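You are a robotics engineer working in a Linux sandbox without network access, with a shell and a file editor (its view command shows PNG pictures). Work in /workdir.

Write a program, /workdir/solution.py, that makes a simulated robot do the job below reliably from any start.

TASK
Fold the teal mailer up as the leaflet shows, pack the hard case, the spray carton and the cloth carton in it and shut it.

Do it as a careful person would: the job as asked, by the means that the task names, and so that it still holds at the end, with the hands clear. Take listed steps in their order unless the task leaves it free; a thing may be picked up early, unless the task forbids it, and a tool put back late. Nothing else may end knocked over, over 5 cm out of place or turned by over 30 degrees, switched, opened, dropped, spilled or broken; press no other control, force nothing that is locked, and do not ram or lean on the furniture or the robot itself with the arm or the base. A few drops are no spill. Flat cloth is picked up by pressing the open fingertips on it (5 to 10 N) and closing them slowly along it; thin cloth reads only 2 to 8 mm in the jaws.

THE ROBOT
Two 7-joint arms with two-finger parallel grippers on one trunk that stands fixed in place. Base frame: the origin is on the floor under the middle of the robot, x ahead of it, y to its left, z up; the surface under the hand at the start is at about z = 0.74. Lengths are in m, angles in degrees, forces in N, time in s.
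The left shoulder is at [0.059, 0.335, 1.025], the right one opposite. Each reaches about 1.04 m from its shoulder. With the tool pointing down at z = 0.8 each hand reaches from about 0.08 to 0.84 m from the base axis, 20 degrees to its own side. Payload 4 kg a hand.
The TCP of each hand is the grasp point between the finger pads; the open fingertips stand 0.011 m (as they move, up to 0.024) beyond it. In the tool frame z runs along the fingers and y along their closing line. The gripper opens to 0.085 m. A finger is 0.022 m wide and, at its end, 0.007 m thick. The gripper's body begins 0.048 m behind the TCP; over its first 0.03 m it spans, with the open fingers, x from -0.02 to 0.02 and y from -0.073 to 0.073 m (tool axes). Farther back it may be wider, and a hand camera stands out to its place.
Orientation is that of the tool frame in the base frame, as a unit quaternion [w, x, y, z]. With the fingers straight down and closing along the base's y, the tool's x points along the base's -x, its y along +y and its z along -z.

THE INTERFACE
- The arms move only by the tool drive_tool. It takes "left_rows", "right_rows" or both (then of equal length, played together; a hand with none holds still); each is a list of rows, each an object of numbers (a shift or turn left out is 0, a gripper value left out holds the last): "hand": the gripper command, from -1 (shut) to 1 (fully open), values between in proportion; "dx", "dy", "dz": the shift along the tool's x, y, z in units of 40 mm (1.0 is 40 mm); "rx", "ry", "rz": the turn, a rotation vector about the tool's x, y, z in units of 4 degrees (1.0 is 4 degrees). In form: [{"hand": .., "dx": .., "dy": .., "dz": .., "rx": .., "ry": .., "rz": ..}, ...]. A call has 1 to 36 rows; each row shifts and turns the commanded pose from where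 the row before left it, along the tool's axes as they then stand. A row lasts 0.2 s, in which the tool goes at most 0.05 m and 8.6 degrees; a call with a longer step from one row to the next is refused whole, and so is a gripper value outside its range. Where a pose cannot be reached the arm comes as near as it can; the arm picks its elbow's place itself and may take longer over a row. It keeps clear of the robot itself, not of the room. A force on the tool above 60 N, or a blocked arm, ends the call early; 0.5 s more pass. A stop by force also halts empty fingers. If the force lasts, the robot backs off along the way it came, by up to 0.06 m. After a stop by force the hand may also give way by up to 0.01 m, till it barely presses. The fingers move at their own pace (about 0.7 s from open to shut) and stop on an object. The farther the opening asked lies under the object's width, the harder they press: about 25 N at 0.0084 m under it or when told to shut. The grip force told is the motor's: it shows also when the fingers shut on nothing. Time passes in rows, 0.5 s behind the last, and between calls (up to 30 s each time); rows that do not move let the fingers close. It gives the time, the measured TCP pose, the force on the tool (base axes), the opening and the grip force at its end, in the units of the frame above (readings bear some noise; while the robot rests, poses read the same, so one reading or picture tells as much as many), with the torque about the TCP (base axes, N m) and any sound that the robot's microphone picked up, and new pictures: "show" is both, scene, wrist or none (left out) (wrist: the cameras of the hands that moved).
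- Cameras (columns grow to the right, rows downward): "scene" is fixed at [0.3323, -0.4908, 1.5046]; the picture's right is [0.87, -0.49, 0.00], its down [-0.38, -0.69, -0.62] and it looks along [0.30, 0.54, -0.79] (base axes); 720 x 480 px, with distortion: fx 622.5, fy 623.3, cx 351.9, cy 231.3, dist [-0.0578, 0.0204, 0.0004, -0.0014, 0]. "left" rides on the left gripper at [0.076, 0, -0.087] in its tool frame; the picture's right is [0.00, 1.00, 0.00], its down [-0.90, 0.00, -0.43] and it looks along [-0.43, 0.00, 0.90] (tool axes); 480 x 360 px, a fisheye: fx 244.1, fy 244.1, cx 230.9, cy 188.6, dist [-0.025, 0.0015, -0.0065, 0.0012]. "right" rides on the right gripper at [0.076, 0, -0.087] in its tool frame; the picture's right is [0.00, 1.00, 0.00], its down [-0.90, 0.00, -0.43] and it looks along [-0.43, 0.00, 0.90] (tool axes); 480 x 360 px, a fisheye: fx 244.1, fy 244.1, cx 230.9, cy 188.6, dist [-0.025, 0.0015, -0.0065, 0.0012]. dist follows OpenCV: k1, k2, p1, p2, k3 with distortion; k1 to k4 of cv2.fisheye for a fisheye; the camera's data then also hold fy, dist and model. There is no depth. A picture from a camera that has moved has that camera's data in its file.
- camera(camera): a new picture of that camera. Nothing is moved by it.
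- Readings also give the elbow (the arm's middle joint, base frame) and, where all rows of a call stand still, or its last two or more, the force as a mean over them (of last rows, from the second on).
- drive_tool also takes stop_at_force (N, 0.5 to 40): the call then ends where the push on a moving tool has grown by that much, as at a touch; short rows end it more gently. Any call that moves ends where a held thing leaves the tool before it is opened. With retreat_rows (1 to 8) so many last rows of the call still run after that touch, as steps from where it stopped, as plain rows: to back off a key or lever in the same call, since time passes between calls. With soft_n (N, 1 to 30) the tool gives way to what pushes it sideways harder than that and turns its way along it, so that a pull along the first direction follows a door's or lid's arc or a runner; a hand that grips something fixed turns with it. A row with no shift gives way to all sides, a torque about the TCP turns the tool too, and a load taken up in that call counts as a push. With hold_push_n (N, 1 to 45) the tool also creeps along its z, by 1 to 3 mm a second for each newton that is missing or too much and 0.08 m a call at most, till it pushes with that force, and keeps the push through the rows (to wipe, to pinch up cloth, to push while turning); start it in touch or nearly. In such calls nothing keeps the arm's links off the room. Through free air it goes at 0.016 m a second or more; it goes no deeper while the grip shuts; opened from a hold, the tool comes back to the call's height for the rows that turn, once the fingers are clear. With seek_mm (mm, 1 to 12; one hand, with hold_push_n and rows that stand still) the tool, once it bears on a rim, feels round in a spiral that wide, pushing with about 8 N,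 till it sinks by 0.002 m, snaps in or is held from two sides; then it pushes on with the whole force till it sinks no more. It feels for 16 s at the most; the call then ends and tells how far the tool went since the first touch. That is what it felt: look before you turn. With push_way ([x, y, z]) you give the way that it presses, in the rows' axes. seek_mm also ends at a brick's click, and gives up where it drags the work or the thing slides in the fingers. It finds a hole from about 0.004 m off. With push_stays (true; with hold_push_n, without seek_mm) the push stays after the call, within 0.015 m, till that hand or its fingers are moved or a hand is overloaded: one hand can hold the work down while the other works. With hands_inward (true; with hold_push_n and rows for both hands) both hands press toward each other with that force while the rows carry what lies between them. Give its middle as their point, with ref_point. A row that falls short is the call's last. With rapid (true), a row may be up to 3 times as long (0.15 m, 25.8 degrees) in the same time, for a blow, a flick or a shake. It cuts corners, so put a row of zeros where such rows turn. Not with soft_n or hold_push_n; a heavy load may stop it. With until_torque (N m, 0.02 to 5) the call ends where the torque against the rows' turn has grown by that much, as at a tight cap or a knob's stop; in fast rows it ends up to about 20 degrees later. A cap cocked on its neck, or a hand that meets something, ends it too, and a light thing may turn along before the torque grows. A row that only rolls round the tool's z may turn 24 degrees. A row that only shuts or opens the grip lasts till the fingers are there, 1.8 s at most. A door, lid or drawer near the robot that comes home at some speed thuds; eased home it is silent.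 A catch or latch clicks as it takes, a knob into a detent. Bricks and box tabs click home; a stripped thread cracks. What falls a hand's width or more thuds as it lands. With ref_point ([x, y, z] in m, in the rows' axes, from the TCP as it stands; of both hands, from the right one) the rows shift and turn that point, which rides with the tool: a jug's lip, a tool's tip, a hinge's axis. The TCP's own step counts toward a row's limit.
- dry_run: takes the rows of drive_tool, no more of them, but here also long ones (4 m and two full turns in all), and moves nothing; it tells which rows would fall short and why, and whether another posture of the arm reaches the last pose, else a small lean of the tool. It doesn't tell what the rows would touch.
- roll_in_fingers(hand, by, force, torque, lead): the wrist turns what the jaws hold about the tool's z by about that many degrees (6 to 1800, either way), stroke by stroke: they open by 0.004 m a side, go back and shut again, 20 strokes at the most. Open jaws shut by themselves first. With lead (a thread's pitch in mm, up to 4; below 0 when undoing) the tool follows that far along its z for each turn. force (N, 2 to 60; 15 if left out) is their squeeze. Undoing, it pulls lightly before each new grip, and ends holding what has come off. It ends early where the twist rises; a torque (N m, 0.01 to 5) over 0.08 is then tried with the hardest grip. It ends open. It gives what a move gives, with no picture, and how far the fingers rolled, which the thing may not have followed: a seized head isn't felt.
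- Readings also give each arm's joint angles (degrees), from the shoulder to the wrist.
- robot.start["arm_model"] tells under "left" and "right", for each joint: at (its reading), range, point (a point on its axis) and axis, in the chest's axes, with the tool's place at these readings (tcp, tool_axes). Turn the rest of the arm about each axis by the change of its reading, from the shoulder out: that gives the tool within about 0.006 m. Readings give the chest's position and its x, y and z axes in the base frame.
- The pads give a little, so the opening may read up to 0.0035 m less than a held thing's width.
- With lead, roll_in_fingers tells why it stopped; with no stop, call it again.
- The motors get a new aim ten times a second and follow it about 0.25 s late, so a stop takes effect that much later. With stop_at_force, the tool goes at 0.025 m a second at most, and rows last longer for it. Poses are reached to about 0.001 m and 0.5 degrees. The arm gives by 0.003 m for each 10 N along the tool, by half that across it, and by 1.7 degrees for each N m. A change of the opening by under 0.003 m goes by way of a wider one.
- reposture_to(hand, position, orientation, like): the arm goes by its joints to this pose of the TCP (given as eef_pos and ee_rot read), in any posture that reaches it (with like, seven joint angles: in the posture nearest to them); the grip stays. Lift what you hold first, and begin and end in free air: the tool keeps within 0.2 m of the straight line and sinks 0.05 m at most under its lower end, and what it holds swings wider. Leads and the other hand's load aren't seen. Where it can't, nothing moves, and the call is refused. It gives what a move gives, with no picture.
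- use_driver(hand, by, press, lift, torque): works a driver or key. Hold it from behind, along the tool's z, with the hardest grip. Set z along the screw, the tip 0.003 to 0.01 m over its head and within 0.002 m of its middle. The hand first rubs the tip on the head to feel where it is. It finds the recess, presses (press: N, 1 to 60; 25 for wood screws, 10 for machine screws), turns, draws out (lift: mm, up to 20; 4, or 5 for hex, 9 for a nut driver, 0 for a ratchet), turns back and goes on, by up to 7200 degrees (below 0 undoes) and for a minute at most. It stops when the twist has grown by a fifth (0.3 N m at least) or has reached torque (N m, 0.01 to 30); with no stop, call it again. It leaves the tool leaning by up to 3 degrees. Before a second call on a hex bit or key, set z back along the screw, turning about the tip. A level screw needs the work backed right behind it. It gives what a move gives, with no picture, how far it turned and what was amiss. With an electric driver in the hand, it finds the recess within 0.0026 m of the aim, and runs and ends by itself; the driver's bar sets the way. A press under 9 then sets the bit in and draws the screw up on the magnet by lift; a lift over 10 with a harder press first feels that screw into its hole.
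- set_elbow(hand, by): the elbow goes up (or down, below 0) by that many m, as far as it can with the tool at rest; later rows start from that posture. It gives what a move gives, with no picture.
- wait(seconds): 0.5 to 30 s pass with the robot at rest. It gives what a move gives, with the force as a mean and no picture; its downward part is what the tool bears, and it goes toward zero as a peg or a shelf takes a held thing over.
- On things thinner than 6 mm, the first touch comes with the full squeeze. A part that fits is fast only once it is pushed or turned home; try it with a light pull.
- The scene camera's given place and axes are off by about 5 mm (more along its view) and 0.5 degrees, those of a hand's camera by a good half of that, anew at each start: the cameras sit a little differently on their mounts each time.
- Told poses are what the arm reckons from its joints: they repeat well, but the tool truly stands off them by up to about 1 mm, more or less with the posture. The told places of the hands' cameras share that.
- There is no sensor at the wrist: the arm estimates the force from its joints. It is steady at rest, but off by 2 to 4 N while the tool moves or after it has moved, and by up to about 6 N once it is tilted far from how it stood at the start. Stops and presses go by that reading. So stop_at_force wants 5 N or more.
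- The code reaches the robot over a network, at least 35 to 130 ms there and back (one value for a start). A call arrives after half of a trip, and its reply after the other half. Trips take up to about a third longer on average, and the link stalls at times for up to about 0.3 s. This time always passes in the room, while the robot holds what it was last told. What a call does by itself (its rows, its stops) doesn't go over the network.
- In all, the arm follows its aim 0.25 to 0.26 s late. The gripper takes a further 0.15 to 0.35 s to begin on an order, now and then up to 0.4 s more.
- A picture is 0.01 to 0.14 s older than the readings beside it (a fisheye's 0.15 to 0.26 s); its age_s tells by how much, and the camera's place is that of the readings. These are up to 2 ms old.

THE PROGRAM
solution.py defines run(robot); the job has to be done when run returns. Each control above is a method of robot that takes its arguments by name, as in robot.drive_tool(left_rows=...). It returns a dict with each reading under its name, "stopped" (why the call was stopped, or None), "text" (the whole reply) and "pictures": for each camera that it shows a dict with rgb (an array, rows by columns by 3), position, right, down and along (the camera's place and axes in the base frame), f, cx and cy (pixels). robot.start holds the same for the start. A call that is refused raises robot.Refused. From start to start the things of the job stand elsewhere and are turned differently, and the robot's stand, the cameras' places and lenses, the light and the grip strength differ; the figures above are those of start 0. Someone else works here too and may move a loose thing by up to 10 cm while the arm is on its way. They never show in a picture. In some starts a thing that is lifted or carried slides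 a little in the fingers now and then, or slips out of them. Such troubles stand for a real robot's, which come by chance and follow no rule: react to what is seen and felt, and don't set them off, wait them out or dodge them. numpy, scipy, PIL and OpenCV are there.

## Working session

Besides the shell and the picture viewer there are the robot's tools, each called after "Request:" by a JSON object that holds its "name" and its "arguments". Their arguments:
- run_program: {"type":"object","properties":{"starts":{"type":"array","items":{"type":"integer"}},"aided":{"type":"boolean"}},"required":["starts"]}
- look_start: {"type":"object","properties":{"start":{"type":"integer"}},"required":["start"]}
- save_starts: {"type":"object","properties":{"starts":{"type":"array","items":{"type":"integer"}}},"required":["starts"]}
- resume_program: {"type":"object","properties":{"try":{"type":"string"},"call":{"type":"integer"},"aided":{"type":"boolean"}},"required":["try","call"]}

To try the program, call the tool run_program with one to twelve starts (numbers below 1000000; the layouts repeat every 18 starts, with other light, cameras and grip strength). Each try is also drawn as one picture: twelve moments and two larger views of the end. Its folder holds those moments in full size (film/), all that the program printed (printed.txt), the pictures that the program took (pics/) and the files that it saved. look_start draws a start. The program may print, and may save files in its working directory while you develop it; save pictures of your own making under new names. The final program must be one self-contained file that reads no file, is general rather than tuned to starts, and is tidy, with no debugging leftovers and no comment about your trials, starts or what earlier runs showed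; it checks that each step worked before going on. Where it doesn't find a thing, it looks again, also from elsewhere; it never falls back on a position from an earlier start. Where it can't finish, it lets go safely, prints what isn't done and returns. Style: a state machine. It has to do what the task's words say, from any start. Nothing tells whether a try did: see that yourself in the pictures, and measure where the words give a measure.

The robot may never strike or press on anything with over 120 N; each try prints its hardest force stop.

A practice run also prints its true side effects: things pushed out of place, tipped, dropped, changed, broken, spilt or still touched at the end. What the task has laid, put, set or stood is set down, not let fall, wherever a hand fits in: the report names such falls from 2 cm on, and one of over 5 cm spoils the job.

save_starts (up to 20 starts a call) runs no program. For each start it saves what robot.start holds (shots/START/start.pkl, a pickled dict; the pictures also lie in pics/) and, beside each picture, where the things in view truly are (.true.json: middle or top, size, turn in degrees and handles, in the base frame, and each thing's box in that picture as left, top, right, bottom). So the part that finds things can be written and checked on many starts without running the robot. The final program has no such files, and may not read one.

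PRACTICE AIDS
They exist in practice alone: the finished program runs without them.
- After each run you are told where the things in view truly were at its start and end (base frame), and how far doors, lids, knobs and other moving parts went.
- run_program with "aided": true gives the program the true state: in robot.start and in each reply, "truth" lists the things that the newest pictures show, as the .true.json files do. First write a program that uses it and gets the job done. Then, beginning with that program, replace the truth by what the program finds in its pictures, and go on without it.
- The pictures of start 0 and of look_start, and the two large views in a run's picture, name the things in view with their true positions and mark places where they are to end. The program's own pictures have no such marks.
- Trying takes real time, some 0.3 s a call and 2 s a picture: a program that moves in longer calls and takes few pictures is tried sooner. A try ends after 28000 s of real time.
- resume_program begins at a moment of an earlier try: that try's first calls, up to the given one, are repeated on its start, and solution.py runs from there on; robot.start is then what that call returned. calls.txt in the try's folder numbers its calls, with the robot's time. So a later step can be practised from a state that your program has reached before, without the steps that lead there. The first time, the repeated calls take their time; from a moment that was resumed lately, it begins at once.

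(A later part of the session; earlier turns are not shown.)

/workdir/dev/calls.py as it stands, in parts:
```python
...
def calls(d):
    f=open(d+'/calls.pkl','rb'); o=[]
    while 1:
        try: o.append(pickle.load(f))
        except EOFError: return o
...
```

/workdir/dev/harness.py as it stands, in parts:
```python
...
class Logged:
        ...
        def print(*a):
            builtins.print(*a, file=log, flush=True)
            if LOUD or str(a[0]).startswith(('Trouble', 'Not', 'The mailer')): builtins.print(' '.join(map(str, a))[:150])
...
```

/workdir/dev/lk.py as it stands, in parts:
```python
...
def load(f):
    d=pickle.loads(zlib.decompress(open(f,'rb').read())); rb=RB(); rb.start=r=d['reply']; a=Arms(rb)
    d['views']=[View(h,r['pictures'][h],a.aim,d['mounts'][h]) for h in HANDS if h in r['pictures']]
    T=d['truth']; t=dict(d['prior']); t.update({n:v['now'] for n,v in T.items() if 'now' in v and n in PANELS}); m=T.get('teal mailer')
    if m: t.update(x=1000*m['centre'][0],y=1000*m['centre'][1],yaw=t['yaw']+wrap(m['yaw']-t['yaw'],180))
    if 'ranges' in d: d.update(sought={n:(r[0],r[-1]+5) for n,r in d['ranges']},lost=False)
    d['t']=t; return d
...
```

```bash
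cd /workdir && cat src/p1_model.py src/p2_sight.py
```

```text
# ---------------------------------------------------------------- shapes

Panel = namedtuple("Panel", "parent hinge outward outline")


def make_panels():
    """The flat blank: each panel's parent, a point on its crease, the way it leaves it, and its outline."""
    def both(half):
        return half + [(-u, v) for u, v in reversed(half)]
    panels = {
        "floor": Panel(None, (0, 0), (0, 1), both([(103.2, -56.5), (103.2, 56.5)])),
        "front wall": Panel("floor", (0, -56.5), (0, -1),
                            both([(4, -109), (9, -113), (11, -119.2), (100, -119.2), (100, -56.5)])),
        "back wall": Panel("floor", (0, 56.5), (0, 1), both([(100, 56.5), (100, 119.5)])),
        "lid": Panel("back wall", (0, 119.5), (0, 1), both([(92.2, 119.5), (92.2, 229.1)])),
        "tuck flap": Panel("lid", (0, 229.1), (0, 1), both([(86.3, 229.1), (86.3, 267), (79.5, 280), (66, 285.4)]))}
    for hand, s in SIDE.items():
        for name, parent, outline in (
                ("front ear", "front wall", [(100, -117), (125, -116), (151.2, -101.5), (151.2, -60), (100, -60)]),
                ("back ear", "back wall", [(100, 60), (151.2, 60), (151.2, 101.5), (125, 116), (100, 117)]),
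                ("lid wing", "lid", [(92.2, 121), (106, 125.5), (120, 135.5), (135, 153), (144.7, 169),
                                     (144.7, 203), (92.2, 222)]),
                ("outer wall", "floor", [(103.2, -57.4), (166.2, -57.4), (166.2, 57.4), (103.2, 57.4)]),
                ("wall top", hand + " outer wall", [(166.2, -53.4), (173.2, -53.4), (173.2, 53.4), (166.2, 53.4)]),
                ("inner wall", hand + " wall top", [(173.2, -53.4), (233.3, -50.3), (233.3, 50.3), (173.2, 53.4)])):
            panels[hand + " " + name] = Panel(parent, (s * outline[0][0], 0), (s, 0),
                                              [(s * u, v) for u, v in outline][::s])
    return panels


def make_chart():
    """The flat blank at a pixel for each mm, with each panel's number on it and -1 beside it."""
    chart = np.full((600, 600), -1, np.int16)
    for i, panel in enumerate(PANELS.values()):
        cv2.fillPoly(chart, [np.round(np.add(panel.outline, 300)).astype(np.int32)], i)
    return chart


def panel_at(flat):
    u, v = np.clip(np.round(flat[..., :2] + 300), 0, 599).astype(int).T
    return CHART[v, u].T


def make_rim():
    """Points round all the panels: their panel's number, their flat place and the way out of the panel."""
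    rim = []
    for i, panel in enumerate(PANELS.values()):
        corners = np.c_[panel.outline, np.zeros(len(panel.outline))]
        for a, b in zip(corners, np.roll(corners, -1, 0)):
            count = int(np.linalg.norm(b - a) / 7) + 1
            rim += [(i, a + (b - a) * (k + 0.5) / count, np.cross(unit(b - a), EZ)) for k in range(count)]
    return map(np.array, zip(*rim))


PANELS = make_panels()
CHART = make_chart()
RIM_PANEL, RIM, RIM_OUT = make_rim()
RIM_CUT = panel_at(RIM + 4 * RIM_OUT) < 0
POSE = ("x", "y", "yaw")
ROUGH, NEAR = dict(zip(POSE, (20, 20, 5))), dict(zip(POSE, (6, 6, 2)))  # how far a pose may be off


def panel_places(shape):
    """The turns and shifts that take each panel's flat (u, v, 0) into the base frame.

    A shape maps x, y and yaw to the floor's pose, and each panel's name to the angle it is folded by.
    """
    places = {None: (turn(EZ, shape["yaw"]), np.array([shape["x"], shape["y"], TABLE + 1.5]))}
    for name, panel in PANELS.items():
        R, t = places[panel.parent]
        fold = turn([panel.outward[1], -panel.outward[0], 0], shape.get(name, 0.0))
        hinge = np.array([*panel.hinge, 0.0])
        places[name] = R @ fold, t + R @ (hinge - fold @ hinge)
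    return [np.array(part) for part in zip(*(places[name] for name in PANELS))]


def rim_points(places, out=0.0):
    R, t = (part[RIM_PANEL] for part in places)
    return np.einsum("nij,nj->ni", R, RIM + out * RIM_OUT) + t


def block(*ranges, count=2):
    """Points that fill a box."""
    return np.stack(np.meshgrid(*(np.linspace(*ends, count) for ends in ranges)), -1).reshape(-1, len(ranges))


def hand_parts(gap):
    """Convex parts of a hand in its tool frame: two fingers, their links, the palm, and last the wrist."""
    tip = fingertip(gap)
    finger = block((-12, 12), (gap / 2 - 1, gap / 2 + 16), (tip - 45, tip + 1))
    links = np.r_[block((-14, 14), (gap / 2 - 1, gap / 2 + 32), (tip - 55, tip - 44)),
                  block((-19, 19), (0, 66), (-70, -58))]
    return [finger, finger * [1, -1, 1], links, links * [1, -1, 1], block((-20, 20), (-38, 38), (-80, -47)),
            block((-56, 104), (-48, 48), (-330, -78), count=4)]


# Size; whether it is gripped end to end, and how deep; where in the box its underside is let go, and is to lie.
Item = namedtuple("Item", "size lengthwise depth place rest")
ITEMS = {"hard case": Item((155, 52, 34), False, 15, (0, 3, 6), (0, 28)),
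         "spray carton": Item((85, 28, 22), False, 8, (37, -21, 18), (36, -21)),
         "cloth carton": Item((66, 38, 18), True, 7, (-43, -23, 17), (-43, -22))}
CASE, SPRAY, CLOTH = ITEMS
MAILER = "mailer"


# ---------------------------------------------------------------- sight

class View:
    """A picture from a hand's camera, in colours that make the table white."""

    def __init__(self, hand, picture, poses, mount):
        self.hand, self.lens, self.mount = hand, picture, mount
        self.centre = 1000 * np.array(picture["position"])
        self.axes = np.array([picture[key] for key in ("right", "down", "along")])
        rgb = cv2.GaussianBlur(np.asarray(picture["rgb"], np.float32), (0, 0), 0.7)
        clear = np.zeros(rgb.shape[:2], np.uint8)
        cv2.circle(clear, (int(picture["cx"]), int(picture["cy"])), int(0.97 * picture["f"]), 1, -1)
        for owner, pose in poses.items():
            for part in hand_parts(pose.gap)[:5 if owner == hand else 6]:
                points = pose.p + part @ pose.R.T
                points = points[(points - self.centre) @ self.axes[2] > 0]
                if len(points) > 2:
                    cv2.fillConvexPoly(clear, cv2.convexHull(self.pixels(points).astype(np.int32)), 0)
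        self.clear = clear.astype(np.float32)
        grey = (clear > 0) & (np.ptp(rgb, axis=2) < 0.3 * rgb.max(2))
        grey &= rgb[..., 1] > 0.5 * np.percentile(rgb[grey, 1], 97)
        burnt = (rgb[..., 0] > 246) & (rgb[..., 1] < 243)
        rgb /= np.median(rgb[grey], axis=0)
        r, g, b = rgb.transpose(2, 0, 1)
        # Where the red is burnt out, pink still shows in the blue.
        r[burnt] = np.maximum(r, 3 * b - 2 * g)[burnt]
        self.light, self.chroma = g.copy(), g - r
        teal = (np.minimum(g, b) - r) / (g + 0.08)
        self.tint = {MAILER: np.clip(5 * teal - 0.7, 0, 1)}
        self.streaks = np.clip(4 * cv2.morphologyEx(teal, cv2.MORPH_BLACKHAT, np.ones((7, 7))) - 0.2, 0, 1)
        light, share = (cv2.blur(np.float32(grey * layer), (61, 61)) + 1e-3 for layer in (g, 1))
        self.bare = np.float32((np.ptp(rgb, axis=2) < 0.13) & (g > 0.75 * light / share) & grey)
        # Closing takes the print off the things.
        r, g, b = cv2.morphologyEx(rgb, cv2.MORPH_CLOSE, np.ones((5, 5))).transpose(2, 0, 1)
        self.tint[CASE] = np.clip(6 * np.minimum(r - g, 2 * (g - b)) / (r + 0.08) - 1, 0, 1)
        self.tint[CLOTH] = np.clip(6 * (r - g - 3 * np.maximum(g - b, 0)) / (r + 0.08), 0, 1)
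        white = np.minimum(r, b) * (1 - self.tint[CLOTH] ** 2)
        self.tint[SPRAY] = np.clip(5 * (white * share / light - 0.95), 0, 1)
        self.tint_in_box = {**self.tint, SPRAY: np.clip(2.5 * (white - 0.25), 0, 1)}
        glare = np.clip(8 * (white * share / light - 1.08), 0, 1) * cv2.dilate(self.tint[CLOTH], np.ones((29, 29)))
        self.tint[CLOTH] = np.maximum(self.tint[CLOTH], glare)

    def pixels(self, points):
        local = (points - self.centre) @ self.axes.T - self.mount[:3]
        local = local + np.cross(local, np.radians(self.mount[3:]))
        aside = np.linalg.norm(local[..., :2], axis=-1, keepdims=True) + 1e-9
        angle = np.minimum(np.arctan2(aside, local[..., 2:]), 1.6)
        angle = angle * np.polyval([*self.lens["dist"][::-1], 1], angle ** 2)
        return local[..., :2] / aside * angle * [self.lens["f"], self.lens["fy"]] + [self.lens["cx"], self.lens["cy"]]

    def sample(self, layer, pixels):
        """The layer's values at a grid of pixels; NaN where the view is not clear."""
        pixels = pixels.astype(np.float32)
        clear = cv2.remap(self.clear, pixels, None, cv2.INTER_LINEAR)
        return np.where(clear > 0.99, cv2.remap(layer, pixels, None, cv2.INTER_LINEAR), np.nan)

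    def rim(self, places, out=0.0, face=1.5):
        """The panels' rim points, on the faces that are turned to this camera."""
        points, normals = rim_points(places, out), places[0][RIM_PANEL, :, 2]
        return points + face * normals * np.sign(((self.centre - points) * normals).sum(1))[:, None]

    def silhouette(self, places):
        pixels, mask = np.round(8 * self.pixels(self.rim(places))).astype(np.int32), np.zeros_like(self.clear)
        for i in range(len(PANELS)):
            cv2.fillPoly(mask, [pixels[RIM_PANEL == i]], 1, shift=3)
        return mask

    def sightlines(self, places):
        """Which rim points no panel hides, and at which of them the card's brown cut edge shows."""
        points, (R, t) = self.rim(places), places
        ray = self.centre - points
        start, way = (points - t[:, None]) @ R, ray @ R
        share = -start[..., 2] / (way[..., 2] + 1e-9)
        hit = panel_at(start + share[..., None] * way) == np.arange(len(R))[:, None]
        shown = ~(hit & (share > 0.015) & (share < 1)).any(0)
        facing = (np.einsum("nij,nj->ni", R[RIM_PANEL], RIM_OUT) * ray).sum(1) / (ray ** 2).sum(1)
        return shown, shown & RIM_CUT & (facing * self.lens["f"] > 0.6)

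    def likeness(self, places):
        """How well the panels cover the teal seen, and their cut edges the streaks in it."""
        cut = self.pixels(self.rim(places, face=0.0))[None]
        return ((self.silhouette(places) * self.clear * (self.tint[MAILER] - 0.4)).sum()
                + 8 * np.nansum(self.sample(self.streaks, cut) * self.sightlines(places)[1]))

    def outline(self, places):
        """The rim points at which the teal should be seen to end: their numbers, pixels and outward normals."""
        points, (shown, brown) = self.rim(places), self.sightlines(places)
        pixels = self.pixels(points)
        along = self.pixels(points + np.einsum("nij,nj->ni", places[0][RIM_PANEL], np.cross(EZ, RIM_OUT))) - pixels
        normal = unit(along[:, ::-1] * [1, -1] + 1e-9)
        normal *= np.sign(((self.pixels(self.rim(places, 1.0)) - pixels) * normal).sum(1))[:, None]
        mask = cv2.morphologyEx(self.silhouette(places), cv2.MORPH_CLOSE, np.ones((5, 5)))
        ladder = self.sample(mask, pixels[:, None] + np.array([-3, 3, 6])[:, None] * normal[:, None])
        outermost = (ladder[:, 0] > 0.9) & (ladder[:, 1:].sum(1) < 0.1)
        # Against other panels, a rim shows only by its cut edge; one just inside another would be mistaken for it.
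        crowded = (cdist(pixels - 1.5 * normal, pixels[brown]) < 4) & (cdist(points, points[brown]) > 12)
        index = np.flatnonzero(shown & ~crowded.any(1) & (outermost | brown & (ladder.sum(1) > 2.9)))
        return index, pixels[index], normal[index]

    def edges(self, places, reach):
        """Seeks where the teal ends near each point of the outline. Returns their numbers, normals and found pixels."""
        index, pixels, normal = self.outline(places)
        if not len(index):
            return index, normal, pixels
        steps = np.arange(-reach - 1, reach + 1.1, 0.5)
        grid = pixels[:, None] + steps[:, None] * normal[:, None]
        chroma, teal = self.sample(self.chroma, grid), self.sample(self.tint[MAILER], grid - 1.5 * normal[:, None])
        fall = np.nan_to_num(chroma[:, :-4] - chroma[:, 4:])
        before, peak, after = fall[:, :-2], fall[:, 1:-1], fall[:, 2:]
        shifts = steps[3:-3] + 0.25 * (before - after) / np.minimum(before + after - 2 * peak, -1e-6)
        ends = ((peak >= np.maximum(before, after)) & (teal[:, 1:-5] > 0.4)
                & (peak > 0.015 + 0.2 * chroma[:, 1:-5])
                & (self.sample(self.tint[MAILER], grid + 1.5 * normal[:, None])[:, 3:-3] < 0.7))
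        shifts = np.where(ends, shifts, 1000)
        found = pixels + np.take_along_axis(shifts, np.abs(shifts).argmin(1)[:, None], 1) * normal
        clear = np.isfinite(chroma[:, np.abs(steps) < 4]).all(1)
        return index[clear], normal[clear], found[clear]


def plan_view(views, layer, xs, ys, height):
    """The views' mean of a layer on a level grid at this height over the table, and where any of them sees it."""
    grid = np.stack(np.meshgrid(xs, ys, [TABLE + height], indexing="ij"), -1)[:, :, 0]
    values = np.array([view.sample(layer(view), view.pixels(grid)) for view in views])
    weights = np.isfinite(values) * [unit(view.centre - grid)[..., 2] ** 6 for view in views]
    total = weights.sum(0)
    return ((np.nan_to_num(values) * weights).sum(0) / (total + 1e-12)).astype(np.float32), total > 0


def find_edge(views, xs, ys, axis):
    """Where along that axis of the grid a straight edge of the table runs across it."""
    light, seen = plan_view(views, lambda view: view.light, xs, ys, 0)
    slope = ndimage.gaussian_filter1d(np.where(seen, light, np.nan), 2, axis, order=1)
    strength = np.abs(np.ma.median(np.ma.masked_invalid(slope), 1 - axis)) * (np.isfinite(slope).sum(1 - axis) > 25)
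    return float((xs, ys)[axis][strength.argmax()])


def find_blank(views):
    """The flat blank's rough pose."""
    xs, ys = np.arange(-100, 1150, 6), np.arange(-650, 800, 6)
    teal, seen = plan_view(views, lambda view: view.tint[MAILER], xs, ys, 3)
    grid = np.stack(np.meshgrid(*[np.arange(-300, 301, 6)] * 2, [0], indexing="ij"), -1)[:, :, 0]
    found = []
    for yaw in range(-180, 180, 4):
        stencil = (panel_at(grid @ turn(EZ, yaw)) >= 0).astype(np.float32)
        _, score, _, (j, i) = cv2.minMaxLoc(cv2.matchTemplate((2 * teal - 1) * seen, stencil, cv2.TM_CCORR))
        found.append((score / stencil.sum(), xs[i + 50], ys[j + 50], yaw))
    score, *pose = max(found)
    if score < 0.4:
        raise Setback("the mailer is not in sight")
    return dict(zip(POSE, map(float, pose)))


def search(views, shape, ranges):
    """Tries each of these entries of the shape over its range in turn, for the best likeness."""
    def misfit(trial):
        places = panel_places(trial)
        return -sum(view.likeness(places) for view in views)
    for key, values in ranges:
        guess = shape.get(key, 0.0)
        shape = min(({**shape, key: float(value)} for value in (guess, *values)),
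                    key=lambda trial: misfit(trial) + 0.3 * abs(trial[key] - guess))
    return shape


def fit(views, shape, doubts, reaches=(20, 12, 7, 4, 3), mounts=()):
    """Refines the shape's entries named in doubts (and these camera mounts) on the edges seen.

    Returns the shape and the share of its edges that are seen where it has them.
    """
    keys, guess, mounted = list(doubts), dict(shape), np.array(mounts)
    doubt = np.array([*doubts.values(), *[3, 3, 3, 0.4, 0.4, 0.4] * len(mounts)], float)

    def places_at(change):
        shape.update({key: guess.get(key, 0.0) + by for key, by in zip(keys, change)})
        for i, mount in enumerate(mounts):
            mount[:] = mounted[i] + change[len(keys) + 6 * i:][:6]
        return panel_places(shape)

    def misses(change):
        places = places_at(change)
        return np.concatenate([((view.pixels(view.rim(places)[index]) - found) * normal).sum(1)
                               for view, (index, normal, found) in zip(views, edges)])
    shape, change = dict(shape), np.zeros(len(doubt))
    for reach in reaches:
        edges = [view.edges(places_at(change), reach) for view in views]
        first = misses(change)
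        slopes = np.array([misses(change + nudge) - first for nudge in 0.01 * np.eye(len(doubt))]).T / 0.01
        step = np.zeros(len(doubt))
        for width in reach / np.array([2, 3, 4, 5, 5]):
            weighted = slopes.T * 0.25 / (1 + ((first + slopes @ step) / width) ** 2) ** 2
            step = -np.linalg.solve(weighted @ slopes + np.diag(doubt ** -2), weighted @ first + change / doubt ** 2)
        change += step
    last = np.abs(misses(change))
    return shape, (last < 1.2).sum() / (len(last) + 10)


def find_shape(views, shape, sought, lost):
    """The mailer's shape near this one, and how well it fits. The sought folds may be anywhere in their ranges."""
    ranges = {"back wall": shape["back wall"] + np.array([-12, 13]), **sought}
    ranges = [(name, np.arange(*ends, 3 if name == "back wall" else 5)) for name, ends in ranges.items()]
    doubts = {**NEAR, "back wall": 6, "front wall": 5, "lid": 3, "tuck flap": 2, **dict.fromkeys(sought, 8)}
    found = fit(views, search(views, shape, 2 * ranges), doubts)
    if found[1] < 0.65 or lost:
        anywhere = [(key, shape[key] + np.linspace(-far, far, 25)) for key, far in zip(POSE, (120, 120, 36))]
        found = max(found, fit(views, search(views, shape, 3 * (anywhere + ranges)), doubts), key=lambda it: it[1])
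    return found


def match_item(views, name, in_box, xs, ys, yaws):
    """The best place on this grid for the thing's top face: how clearly it stands out, x, y and yaw."""
    size, pitch = ITEMS[name].size, xs[1] - xs[0]
    half = int((np.hypot(*size[:2]) / 2 + 10) / pitch)
    wide = [axis[0] + pitch * np.arange(-half, len(axis) + half) for axis in (xs, ys)]
    tint, seen = plan_view(views, lambda view: (view.tint_in_box if in_box else view.tint)[name], *wide,
                           3 * in_box + size[2] * (0.7 if name == CASE else 1))
    tint = tint[tuple(ndimage.distance_transform_edt(~seen, return_distances=False, return_indices=True))]
    grid = pitch * np.stack(np.meshgrid(*[np.arange(-half, half + 1)] * 2, [0], indexing="ij"), -1)[:, :, 0]
    found = []
    for yaw in yaws:
        flat = (grid @ turn(EZ, yaw))[..., :2]

        def mean(middle, extent):
            stencil = np.clip((np.divide(extent, 2) - np.abs(flat - middle)) / pitch + 0.5, 0, 1).prod(-1)
            return cv2.matchTemplate(tint, (stencil / stencil.sum()).astype(np.float32), cv2.TM_CCORR)
        sides = [mean((s * (size[0] / 2 + 4), 0), (8, size[1])) for s in (-1, 1)]
        sides += [mean((0, s * (size[1] / 2 + 4)), (size[0], 8)) for s in (-1, 1)]
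        _, score, _, (j, i) = cv2.minMaxLoc((np.clip(mean(0, size[:2]) - np.array(sides), 0, None).prod(0)) ** 0.25)
        found.append((score, float(xs[i]), float(ys[j]), float(yaw)))
    return max(found)


def find_item(views, name, x_range, y_range, in_box=False):
    """The thing's x, y and yaw, if it is seen within these ranges."""
    score, x, y, yaw = match_item(views, name, in_box, np.arange(*x_range, 3), np.arange(*y_range, 3), range(0, 180, 8))
    near = np.arange(-7.0, 8.0)
    find_item.score = score  #D
    return np.array(match_item(views, name, in_box, x + near, y + near, yaw + near)[1:]) if score > 0.36 else None
```

```bash
cd /workdir && cat build.py && ls dev && cat dev/ed.py && cat dev/all.sh && cat dev/dry.py
```

```text
"""build.py [final] [help] [first=N] [last=N] [resume=runs/X/lookNN.pkz] [x=code] -> solution.py"""
import sys,glob,pickle,zlib
src=''.join(open(f).read() for f in sorted(glob.glob('/workdir/src/p*.py')))
o=dict((a.split('=',1)+[1])[:2] for a in sys.argv[1:])
if 'final' in o:
    src=''.join(l for l in src.splitlines(True) if not l.rstrip().endswith('#D')).replace("cost, posture = self.plan(hand, aim, *later)","_, posture = self.plan(hand, aim, *later)")
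else:
    R=None
    if 'resume' in o:
        d=pickle.loads(zlib.decompress(open(o['resume'],'rb').read())); T=d['truth']; sh={k:float(v) for k,v in d['prior'].items()}
        sh.update({n:t['now'] for n,t in T.items() if 'now' in t and n in sh})
        R=(*map(float,d['room']),d['holder'],{h:m.tolist() for h,m in d['mounts'].items()},sh,{n:(1000*t['centre'][0],1000*t['centre'][1],t['yaw']) for n,t in T.items() if n.endswith(('case','carton'))})
    src+=open('/workdir/dev/harness.py').read()+'LOUD=%r;'%('loud' in o)+'PATIENCE=%s;'%o.get('tries',2)+'HELP=%r;FIRST=%d;LAST=%d;RESUME=%r;EXTRA=%r\n'%('help' in o,int(o.get('first',0)),int(o.get('last',99)),R,[o['x']] if 'x' in o else [])
open(o.get('out','/workdir/solution.py'),'w').write(src)
all.sh
base0.py
calls.py
dry.py
e1.py
e2.py
e3.py
e4.py
ed.py
ev.py
ev2.py
evi.py
fake.py
harness.py
ikfit.py
ikfit2.py
it.py
jl.py
kin.py
lidlog.py
lk.py
marg.py
mont.py
old_p3_job.py
ov.py
pinv.py
pv.py
replan.py
smoke.py
sol_058.py
src_058
src_062
tv.py
tv2.py
tv3.py
vis.py
x.py
def sub(f,*pairs):
    s=open(f).read()
    if isinstance(pairs[0],str): pairs=zip(pairs[::2],pairs[1::2])
    for a,b in pairs:
        assert a in s,a; s=s.replace(a,b)
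    open(f,'w').write(s)
def cut(f,a,b,new):
    s=open(f).read(); i=s.index(a); j=s.index(b,i) if b else len(s); open(f,'w').write(s[:i]+new+s[j:])
P0,P1,P2,P3,P4=['/workdir/src/'+n for n in('p0_core.py','p1_model.py','p2_sight.py','p3_moves.py','p4_states.py')]
export OMP_NUM_THREADS=1 OPENBLAS_NUM_THREADS=1
python3 dev/dry.py 0 1 2 3 4 5 6 7 8 $* > /tmp/a & python3 dev/dry.py 9 10 11 12 13 14 15 16 17 $* > /tmp/b; wait; cat /tmp/a /tmp/b | sed "s/set_back:leaf 11;//; s/change_posture:hh 1;//; s/ carton//g"
"""dry.py starts... : offline kinematic check of the whole state machine (build first)"""
import sys,json,io,contextlib,re; sys.path[:0]=['/workdir','/workdir/dev']
import solution as S, fake, numpy as np
ROOMS={0:(300,0),1:(250,0),2:(300,0),3:(350,50),4:(300,0),5:(400,0),6:(400,0),7:(300,0),8:(300,0),9:(350,100),10:(250,0),11:(350,50),12:(400,0),13:(300,0),14:(350,50),15:(400,0),16:(300,0),17:(350,50)}
LID=[162,0,4,39,143,-19,16,-22,175,-69,0,27,4,29,12,-2,-127,162]
class J(S.Job):
    def note(s,*a): pass
    tell=note
    def compare(s,a,b,*c): return a,b
    def snap(s,aims): s.arms.move({h:[a,S.PAUSE] for h,a in aims.items()}); return [0]
    def map_room(s,v): G=S.GRID; s.room=S.distance_to((np.hypot(G[...,0]-E-278,G[...,1]-Y+345)<53)|(G[...,0]>E+150)&(G[...,1]<Y-418)|(G[...,1]>Y+455)|(G[...,0]>E+420)&(G[...,1]<Y-270))
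    def raise_back(s): S.Job.raise_back(s); s.shape['back wall']=42
    def set_back(s): S.Job.set_back(s); s.shape['back wall']=88
    def raise_side(s,h): S.Job.raise_side(s,h); s.shape[h+' outer wall']=42
    def latch(s,h,up): S.Job.latch(s,h,up); return True
    def pick(s,h,n,place,*a):
        if 'm' in sys.argv and s.shape['lid'] and n not in s.moved:
            s.moved.add(n); d=S.unit(np.array([s.pose[0]+60,s.pose[1]])-I[n][:2]); I[n]=I[n]+[*(75*d),0]
        r=S.Job.pick(s,h,n,place,*a)
        if r is None: print('Not',n[:4],np.round(I[n])); return r
        I[n]=np.array(place); s.inbox.add(n) if s.shape['lid'] else print('park',n,np.round(place)); return r
    def packed(s,n): return np.array(s.seq.pop(0) if n==S.CASE else [*S.ITEMS[n].place[:2]+np.array(s.off[n].pop(0)),0]) if n in s.inbox else None
S.fit=lambda v,sh,*a,**k:(dict(sh),1.); S.search=lambda v,sh,r:sh
S.find_edge=lambda v,x,y,ax:(E,Y+479)[ax]; S.find_item=lambda v,n,*a,**k:I[n]
S.find_blank=lambda v:{k:JJ.shape.get(k,p) for k,p in zip(S.POSE,P)}
def mk(r):
    global JJ; JJ=J(r); JJ.inbox=set(); JJ.moved=set(); JJ.off={n:[[0,0],[10,-9]]+[[0,0]]*9 for n in S.ITEMS}; JJ.seq=[[0,3,0]]*2+[[9,30,0]]+[[0,30,0]]*9; return JJ
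for st in map(int,[a for a in sys.argv[1:] if a.isdigit()]):
    T={t['name']:t for c in('scene','left','right') for t in json.load(open(f'/workdir/shots/{st}/pics/000_{c}.true.json'))['things']}
    E,Y=ROOMS[st]
    if 'worn wheel' in T: c=T['worn wheel']['centre']; E,Y=round(1000*c[0]-278),round(1000*c[1]+345)
    I={n:np.array([1000*T[n]['centre'][0],1000*T[n]['centre'][1],T[n]['yaw']]) if n in T else np.array([E+200,Y+(380 if n==S.CASE else -200),20]) for n in S.ITEMS}
    P=[*(1000*np.array(T['teal mailer']['centre'][:2])),S.wrap(LID[st]-90)]
    P=next((eval(a) for a in sys.argv if ',' in a),P)
    r=fake.Fake(st,500+Y,quiet='v' not in sys.argv); r.room=(E,Y); r.job=mk; b=io.StringIO()
    with contextlib.redirect_stdout(b): S.run(r)
    if 'v' in sys.argv: print(b.getvalue()); continue
    W={}
    for l in b.getvalue().split('\n'):
        m=re.match(r'\s*\d+ t\s*[\d.]+ (\w+).*(\{.*\})',l)
        if m:
            for k,v in eval(m.group(2)).items():
                if v<(3 if 'j' in k else 12) and not (k=='wall' and m.group(1).startswith('snap') and int(l.split()[0])<4): W[m.group(1)+':'+k]=min(v,W.get(m.group(1)+':'+k,99))
        elif l.startswith(('Trouble','Not')) or l.startswith('repose') and int(l.split()[3])>500 or l.startswith('park') and 'p' in sys.argv or l.startswith('  clear') and float(l.split()[1])<30: W[l[:70]]=''
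    print(st,E,Y,'t%.0f'%r.t,' '.join('%s %s;'%kv for kv in W.items()))
```

```bash
cd /workdir && ls src runs | head -60; cat src/*harness* dev/harness.py 2>/dev/null | head -200
```

```text
runs:
002_start1
003_start1
004_start1
005_start1
006_start1
007_start1
008_start1
009_start1
010_start6
011_start6
012_start6
013_start6
014_start6
015_start6
016_start6
017_start6
018_start6
019_start6
020_start6
021_start6
022_start6
023_start6
024_start6
025_start6
026_start6
027_start6
028_start6
029_start6
030_start6
031_start6
032_start6
033_start6
034_start6
035_start6
036_start6
037_start6
038_start6
039_start6
040_start6
041_start6
042_start6
043_start6
044_start6
045_start6
046_start6
047_start6
048_start6
049_start6
050_start0
050_start1
050_start10
050_start16
050_start17
050_start2
050_start3
050_start4
050_start5
050_start7
050_start8


import pickle, zlib
SHORT = lambda n: ''.join(w[0] for w in n.split()).upper()
class Dev(Job):
    truth = {}; last = {}; fresh = {}; n = 0; ns = 0
    def take(s, r):
        T = {t['name'].replace('teal mailer ', ''): t for t in r.get('truth') or []}
        s.truth.update(T); s.fresh.update(T)
    def tshape(s, T):
        o = {n: t['now'] for n, t in T.items() if 'now' in t and n in PANELS}; m = T.get('teal mailer')
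        if m: o.update(x=1000 * m['centre'][0], y=1000 * m['centre'][1], yaw=s.shape.get('yaw', -90) + wrap(m['yaw'] - s.shape.get('yaw', -90), 180), tilt=m['tilt'])
        return o
    def news(s, t):
        o = ['%s%.0f' % (SHORT(n) if n in PANELS else n, v) for n, v in t.items() if abs(s.last.get(n, 0) - v) >= 1.5 and not s.last.update({n: v})]
        snd = [l[:40] for l in s.arms.heard.split('\n') if 'heard' in l]; o += snd[s.ns:]; s.ns = len(snd)
        return ' '.join(o)
    def snap(s, aims):
        v = Job.snap(s, aims); s.fresh = {}; s.take(s.arms.reply); s.raw = s.arms.reply; return v
    def dump(s, **k):
        s.n += 1; open('look%02d.pkz' % s.n, 'wb').write(zlib.compress(pickle.dumps(dict(reply=dict(s.raw), prior=s.shape, mounts=s.mounts, truth=s.truth, fresh=list(s.fresh), room=(s.edge, s.middle), holder=s.holder, **k))))
    def compare(s, shape, q, sought, lost):
        t = s.tshape(s.fresh); s.dump(sought=sought, lost=lost)
        if not t:
            print('look%d t%.0f q%.2f' % (s.n, s.arms.reply['t'], q), s.news(shape)); return shape, q
        e = {n: shape[n] - v for n, v in t.items() if n in shape}
        print('look%d t%.0f q%.2f' % (s.n, s.arms.reply['t'], q), s.news(t), '| err', ' '.join('%s%+.*f' % (SHORT(n) if n in PANELS else n, n in POSE, v) for n, v in e.items() if abs(v) > (3.5 if n in PANELS and n != 'back wall' else 1.2)))
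        bad = {n: t[n] for n, v in e.items() if abs(v) > (10 if n in PANELS else 4)} if HELP else {}
        return {**shape, **bad}, 1.0 if HELP else q
    def tell(s, name, *more):
        t = s.fresh.get(name); p = s.items[name]; s.dump(item=name, close=not more)
        print(' ', name, 's%.2f' % find_item.score, *[m if m is None else m.round(1) for m in more or [p]], *(['err', np.round([*(p[:2] - 1000 * np.array(t['centre'][:2])), wrap(p[2] - t['yaw'], 180)], 1), 'tilt%d' % t['tilt'] * (t['tilt'] > 2)] if t else []))
    def note(s, tag, *cams):
        a = s.arms; A = turn(EZ, -90); o = ''; s.fresh = {}
        for h in HANDS:
            e = (a.measured(h).p - a.aim[h].p) @ A
            if h == s.holder and np.linalg.norm(e[:2]) < 3 and 3 < e[2] < 9: continue
            if np.linalg.norm(e) > 2.5 or abs(a.measured(h).gap - a.aim[h].gap) > 1: o += ' %s e%s g%.1f' % (h[0].upper(), e.round(0).astype(int).tolist(), a.measured(h).gap)
        for c in cams[:2 if 'truth' in a.robot.start else 0]: s.take(a.robot.camera(camera=c))
        o = (o + ' ' + s.news(s.tshape(s.fresh))).replace(', ', ',')
        if o.strip(): print('  ' + tag + o)
    def fine(s):
        a = s.arms; go = a.go
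        def slow(h, *aims, **k):
            if h != 'right': return go(h, *aims, **k)
            for aim in aims:
                if aim is PAUSE: continue
                go(h, aim, **k); m = a.measured(h)
                if a.aim[h].gap > 84 and a.aim[h].p[0] > s.pose[0] + 5: continue
                s.take(a.robot.camera(camera='scene')); t = s.tshape(s.truth); L, F, B = t['lid'] + t['back wall'] - 90, t['tuck flap'], t['back wall']
                print('L%.0f F%.0f FW%.0f edge%.1f,%.0f g%.0f>%.0f e%s x%.1f' % (L, F, t.get('front wall', 0), 56.5 + 63 * cos(B) - 109.6 * sin(L) - 56.3 * sin(L + F), 64.5 + 109.6 * cos(L) + 56.3 * cos(L + F), a.aim[h].gap, m.gap, ','.join('%.0f' % e for e in (m.p - a.aim[h].p)[::2]), t.get('x', 0) - s.pose[0]))
        a.go = slow
class Logged:
    def __init__(s, robot): s._r = robot; s._f = open('calls.pkl', 'wb')
    def __getattr__(s, n):
        f = getattr(s._r, n)
        if n not in ('drive_tool', 'reposture_to', 'wait'): return f
        def g(**k):
            r = f(**k); pickle.dump((n, k, {a: b for a, b in r.items() if a not in ('pictures', 'truth')}), s._f); s._f.flush(); return r
        return g
def dev(robot, states):
    global print
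    if 'job' not in vars(robot):
        import builtins
        log = open('log.txt', 'w'); robot = Logged(robot)
        def print(*a):
            builtins.print(*a, file=log, flush=True)
            if LOUD or str(a[0]).startswith(('Trouble', 'Not', 'The mailer')): builtins.print(' '.join(map(str, a))[:150])
    j = vars(robot).get('job', Dev)(robot)
    if RESUME:
        j.edge, j.middle, j.holder, j.mounts, j.shape, j.items = RESUME; j.mounts = {h: np.array(m) for h, m in j.mounts.items()}; j.arms.wall = j.middle + 459
        j.room = np.minimum(np.linalg.norm(GRID[..., :2] - (j.edge + 278, j.middle - 385), axis=-1) - 50, np.linalg.norm(GRID[..., :2] - (j.edge + 223, j.middle - 530), axis=-1) - 80)
        if j.holder: a = j.arms; a.aim[j.holder] = a.aim[j.holder]._replace(p=a.aim[j.holder].p - 5 * EZ, gap=0.0)
    for code in EXTRA: exec(code, {**globals(), 'j': j, 'a': j.arms})
    return j, states[FIRST:LAST]
```

```bash
cd /workdir && cat dev/lidlog.py; python3 dev/lidlog.py runs/064_start32 runs/064_start41 runs/064_start31 2>&1 | cut -c1-220; ls runs | tail -14
```

```text
import sys,pickle,re,numpy as np
for r in sys.argv[1:]:
    m=re.search(r'== t(\d+) shutting',open(r+'/log.txt').read())
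    if not m: continue
    f=open(r+'/calls.pkl','rb'); o=[]; g=None; top=0
    try:
        while 1:
            n,k,x=pickle.load(f); rows=k.get('right_rows',[]); g=([42.5*(a['hand']+1) for a in rows if 'hand' in a] or [g])[-1]
            if g==0: top=x['right_finger_force']
            if x['t']>int(m[1]) and rows and g and 20<g<80 and len(o)<4: o.append('%.0f>%.1f f%.0f F%s'%(g,1000*x['right_gripper_width'],x['right_finger_force'],','.join('%.0f'%v for v in x['right_ft_force'][::2])))
    except EOFError: pass
    print(r[5:].replace('start',''),'%.0fN'%top,' | '.join(o))
064_32 19N 41>42.5 f0 F0,0 | 41>45.2 f7 F4,0 | 41>42.5 f4 F3,2 | 41>42.2 f4 F3,2
064_41 23N 41>39.6 f2 F-1,6 | 41>50.4 f8 F2,3 | 70>70.8 f2 F2,4 | 70>70.5 f2 F0,5
064_31 19N 41>41.1 f2 F-2,4 | 41>43.2 f4 F-0,4 | 70>71.1 f2 F4,2 | 70>71.1 f2 F-0,6
062_start24
062_start25
062_start27
062_start30
063_start20
064_start26
064_start31
064_start32
064_start33
064_start38
064_start41
064_start47
064_start52
065_start32
```

```bash
cd /workdir && cat runs/065_start32/log.txt | cut -c1-150 | head -50; tail -c 600 solution.py; echo; grep -n -A14 "shutting" runs/064_start32/log.txt | head -60 | cut -c1-170
```

```text
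look1 t844 q0.66 LLW94 RLW93 RWT89 LWT91 RFE90 LFE90 LOW90 ROW90 RIW90 LIW89 TF65 x458 y-2 yaw-90 | err 
L16 F65 FW89 edge-29.4,179 g85>85 e0,-0 x-0.2
L24 F65 FW89 edge-46.2,165 g85>85 e0,-1 x-0.2
L28 F65 FW89 edge-52.7,159 g85>85 e0,0 x-0.2
L40 F64 FW89 edge-69.7,135 g85>85 e1,-0 x-0.2
L42 F72 FW89 edge-70.1,122 g54>54 e-0,-0 x-0.2
L44 F92 FW89 edge-60.1,103 g48>48 e1,0 x-0.2
L45 F113 FW89 edge-43.5,90 g41>42 e1,0 x-0.2
L55 F113 FW89 edge-46.5,72 g40>42 e1,-0 x-0.2
L61 F113 FW89 edge-47.0,62 g40>42 e1,0 x-0.2
L67 F113 FW89 edge-45.5,51 g41>41 e3,1 x-0.2
L71 F100 FW84 edge-57.7,44 g60>62 e3,0 x-1.2
L78 F97 FW84 edge-56.2,30 g70>71 e3,-0 x-1.2
L90 F91 FW84 edge-54.1,9 g70>71 e1,-1 x-1.2
L92 F88 FW84 edge-53.6,4 g70>71 e1,1 x-1.2
The mailer is folded, packed and shut.
087651995468, 'tuck flap': 63.00454094591713, 'left front ear': 88.3420338954989, 'left back ear': 91.49098998448487, 'left lid wing': 96.38113485379674, 'left outer wall': 92.04092003359402, 'left wall top': 90.0, 'left inner wall': 90.0, 'right front ear': 91.12687208535061, 'right back ear': 93.09837180817762, 'right lid wing': 93.85426735265735, 'right outer wall': 91.01801718367527, 'right wall top': 90.0, 'right inner wall': 90.0, 'x': 458.023525497573, 'y': -1.3199769705698887, 'yaw': -89.50308053773522}, {});EXTRA=['j.look();j.note=lambda *a:0;j.steady("left");j.fine();j.close_lid()']

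87:== t840 shutting the lid
88-  lid L e[1,0,5] g0.0 
89-  lid L e[1,1,5] g0.0 R e[1,1,0] g45.2 
90-  lid L e[1,0,5] g0.0 R e[-1,3,8] g48.3 
91-  lid L e[1,1,5] g0.0 
92-  lid L e[1,1,5] g0.0 R e[-1,3,7] g73.1 
93-  front pushed L e[1,-3,0] g0.0 R e[-1,3,7] g73.1 
94-look32 t900 q0.54 BW90 L56 TF90 x464
95:== t900 shutting the lid
96-  lid L e[0,0,5] g0.0 
97-  lid L e[1,1,4] g0.0 
98-  lid L e[1,1,4] g0.0 
99-  lid L e[0,1,4] g0.0 
100-  lid L e[0,1,4] g0.0 R e[-1,5,6] g72.8 
101-  front pushed L e[0,-5,0] g0.0 R e[-1,5,6] g72.8 
102-look33 t955 q0.61 x472 y-4 yaw-88
103:== t955 shutting the lid
104-  lid L e[0,0,5] g0.0 
105-  lid L e[0,1,5] g0.0 
106-  lid L e[0,1,5] g0.0 
107-  lid L e[0,1,5] g0.0 
108-  lid L e[0,1,5] g0.0 R e[-1,5,6] g73.1 
109-  front pushed L e[0,-3,1] g0.0 R e[-1,5,6] g73.1 
110-look34 t1018 q0.59 x481 y-6
111:== t1018 shutting the lid
112-  lid L e[-1,1,5] g0.0 
113-  lid L e[-1,1,4] g0.0 
114-  lid L e[-1,1,4] g0.0 R e[0,1,1] g56.4 
115-  lid L e[-1,1,4] g0.0 
116-  lid L e[-1,1,4] g0.0 R e[-1,4,6] g72.4 
117-  front pushed L e[-1,-2,1] g0.0 R e[-1,4,7] g72.1 
118-look35 t1074 q0.58 x486 y-8
119:Not done: shutting the lid
```

```bash
cd /workdir && cat > /tmp/st.py <<'E'
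import sys,pickle,glob
for r in sorted(glob.glob('runs/06[24]_*')):
    f=open(r+'/calls.pkl','rb'); 
    try:
        while 1:
            n,k,x=pickle.load(f)
            if x['stopped'] and not ('stop_at_force' in k and 'left the' not in x['stopped']): print(r[5:],'t%.0f'%x['t'],[a[0] for a in k if a.endswith('rows')],x['stopped'][:150],'L%.1f R%.1f'%(1000*x['left_gripper_width'],1000*x['right_gripper_width']))
    except EOFError: pass
E
python3 /tmp/st.py | cut -c1-230; grep -n "" runs/064_start32/calls.txt | sed -n '280,305p' | cut -c1-100
```

```text
062_start18 t507 ['r'] stopped in row 9 (right hand): the held thing left the tool; the commanded pose is now the measured one L2.7 R31.9
062_start20 t472 ['r'] stopped in row 8 (right hand): the held thing left the tool; the commanded pose is now the measured one L3.1 R32.3
062_start21 t550 ['l'] stopped in row 9 (left hand): the held thing left the tool; the commanded pose is now the measured one L31.7 R2.9
062_start21 t846 ['r'] stopped in row 10 (right hand): the held thing left the tool; the commanded pose is now the measured one L0.0 R41.1
062_start24 t492 ['l'] stopped in row 10 (left hand): the held thing left the tool; the commanded pose is now the measured one L35.1 R2.7
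062_start25 t472 ['r'] stopped in row 8 (right hand): the held thing left the tool; the commanded pose is now the measured one L2.8 R30.0
062_start27 t585 ['l'] stopped in row 9 (left hand): the held thing left the tool; the commanded pose is now the measured one L32.0 R2.8
062_start30 t496 ['l'] stopped in row 8 (left hand): the held thing left the tool; the commanded pose is now the measured one L32.3 R2.9
064_start32 t453 ['r'] stopped in row 10 (right hand): the held thing left the tool; the commanded pose is now the measured one L2.7 R35.4
064_start32 t559 ['l'] stopped in row 18 (left hand): the held thing left the tool; the commanded pose is now the measured one L32.6 R2.7
064_start32 t860 ['r'] stopped in row 10 (right hand): the held thing left the tool; the commanded pose is now the measured one L0.0 R42.5
064_start32 t863 ['r'] stopped in row 4 (right hand): the held thing left the tool; the commanded pose is now the measured one L0.0 R42.5
064_start32 t864 ['l', 'r'] stopped in row 4 (right hand): the held thing left the tool; the commanded pose is now the measured one L0.0 R42.2
064_start38 t431 ['r'] stopped in row 8 (right hand): the held thing left the tool; the commanded pose is now the measured one L2.9 R31.3
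064_start47 t455 ['r'] stopped in row 9 (right hand): the held thing left the tool; the commanded pose is now the measured one L3.1 R32.8
064_start47 t470 ['r'] stopped in row 5 (right hand): the held thing left the tool; the commanded pose is now the measured one L3.1 R14.0
064_start47 t900 ['r'] stopped in row 10 (right hand): the held thing left the tool; the commanded pose is now the measured one L0.0 R41.3
064_start52 t512 ['r'] stopped in row 8 (right hand): the held thing left the tool; the commanded pose is now the measured one L2.9 R32.9
064_start52 t578 ['l', 'r'] stopped in row 7 (right hand): the force on the tool passed its limit at 67 N (the readings are from after the stop); the commanded pose is now the me L30.0 R0.0
280:280 831.9 s drive_tool
281:281 836.6 s reposture_to
282:282 838.3 s drive_tool
283:283 840.1 s drive_tool
284:284 842.9 s drive_tool
285:285 844.7 s drive_tool
286:286 847.3 s drive_tool
287:287 849.2 s drive_tool
288:288 851.0 s drive_tool
289:289 857.0 s drive_tool
290:290 859.5 s drive_tool
291:291 861.3 s drive_tool
292:292 862.6 s drive_tool
293:293 864.0 s drive_tool
294:294 866.1 s drive_tool
295:295 868.1 s drive_tool
296:296 870.4 s drive_tool
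297:297 874.2 s drive_tool
298:298 882.8 s wait
299:299 885.8 s drive_tool
300:300 887.7 s drive_tool
301:301 893.3 s wait
302:302 897.5 s drive_tool
303:303 900.0 s drive_tool
304:304 904.9 s drive_tool
305:305 906.7 s drive_tool
```

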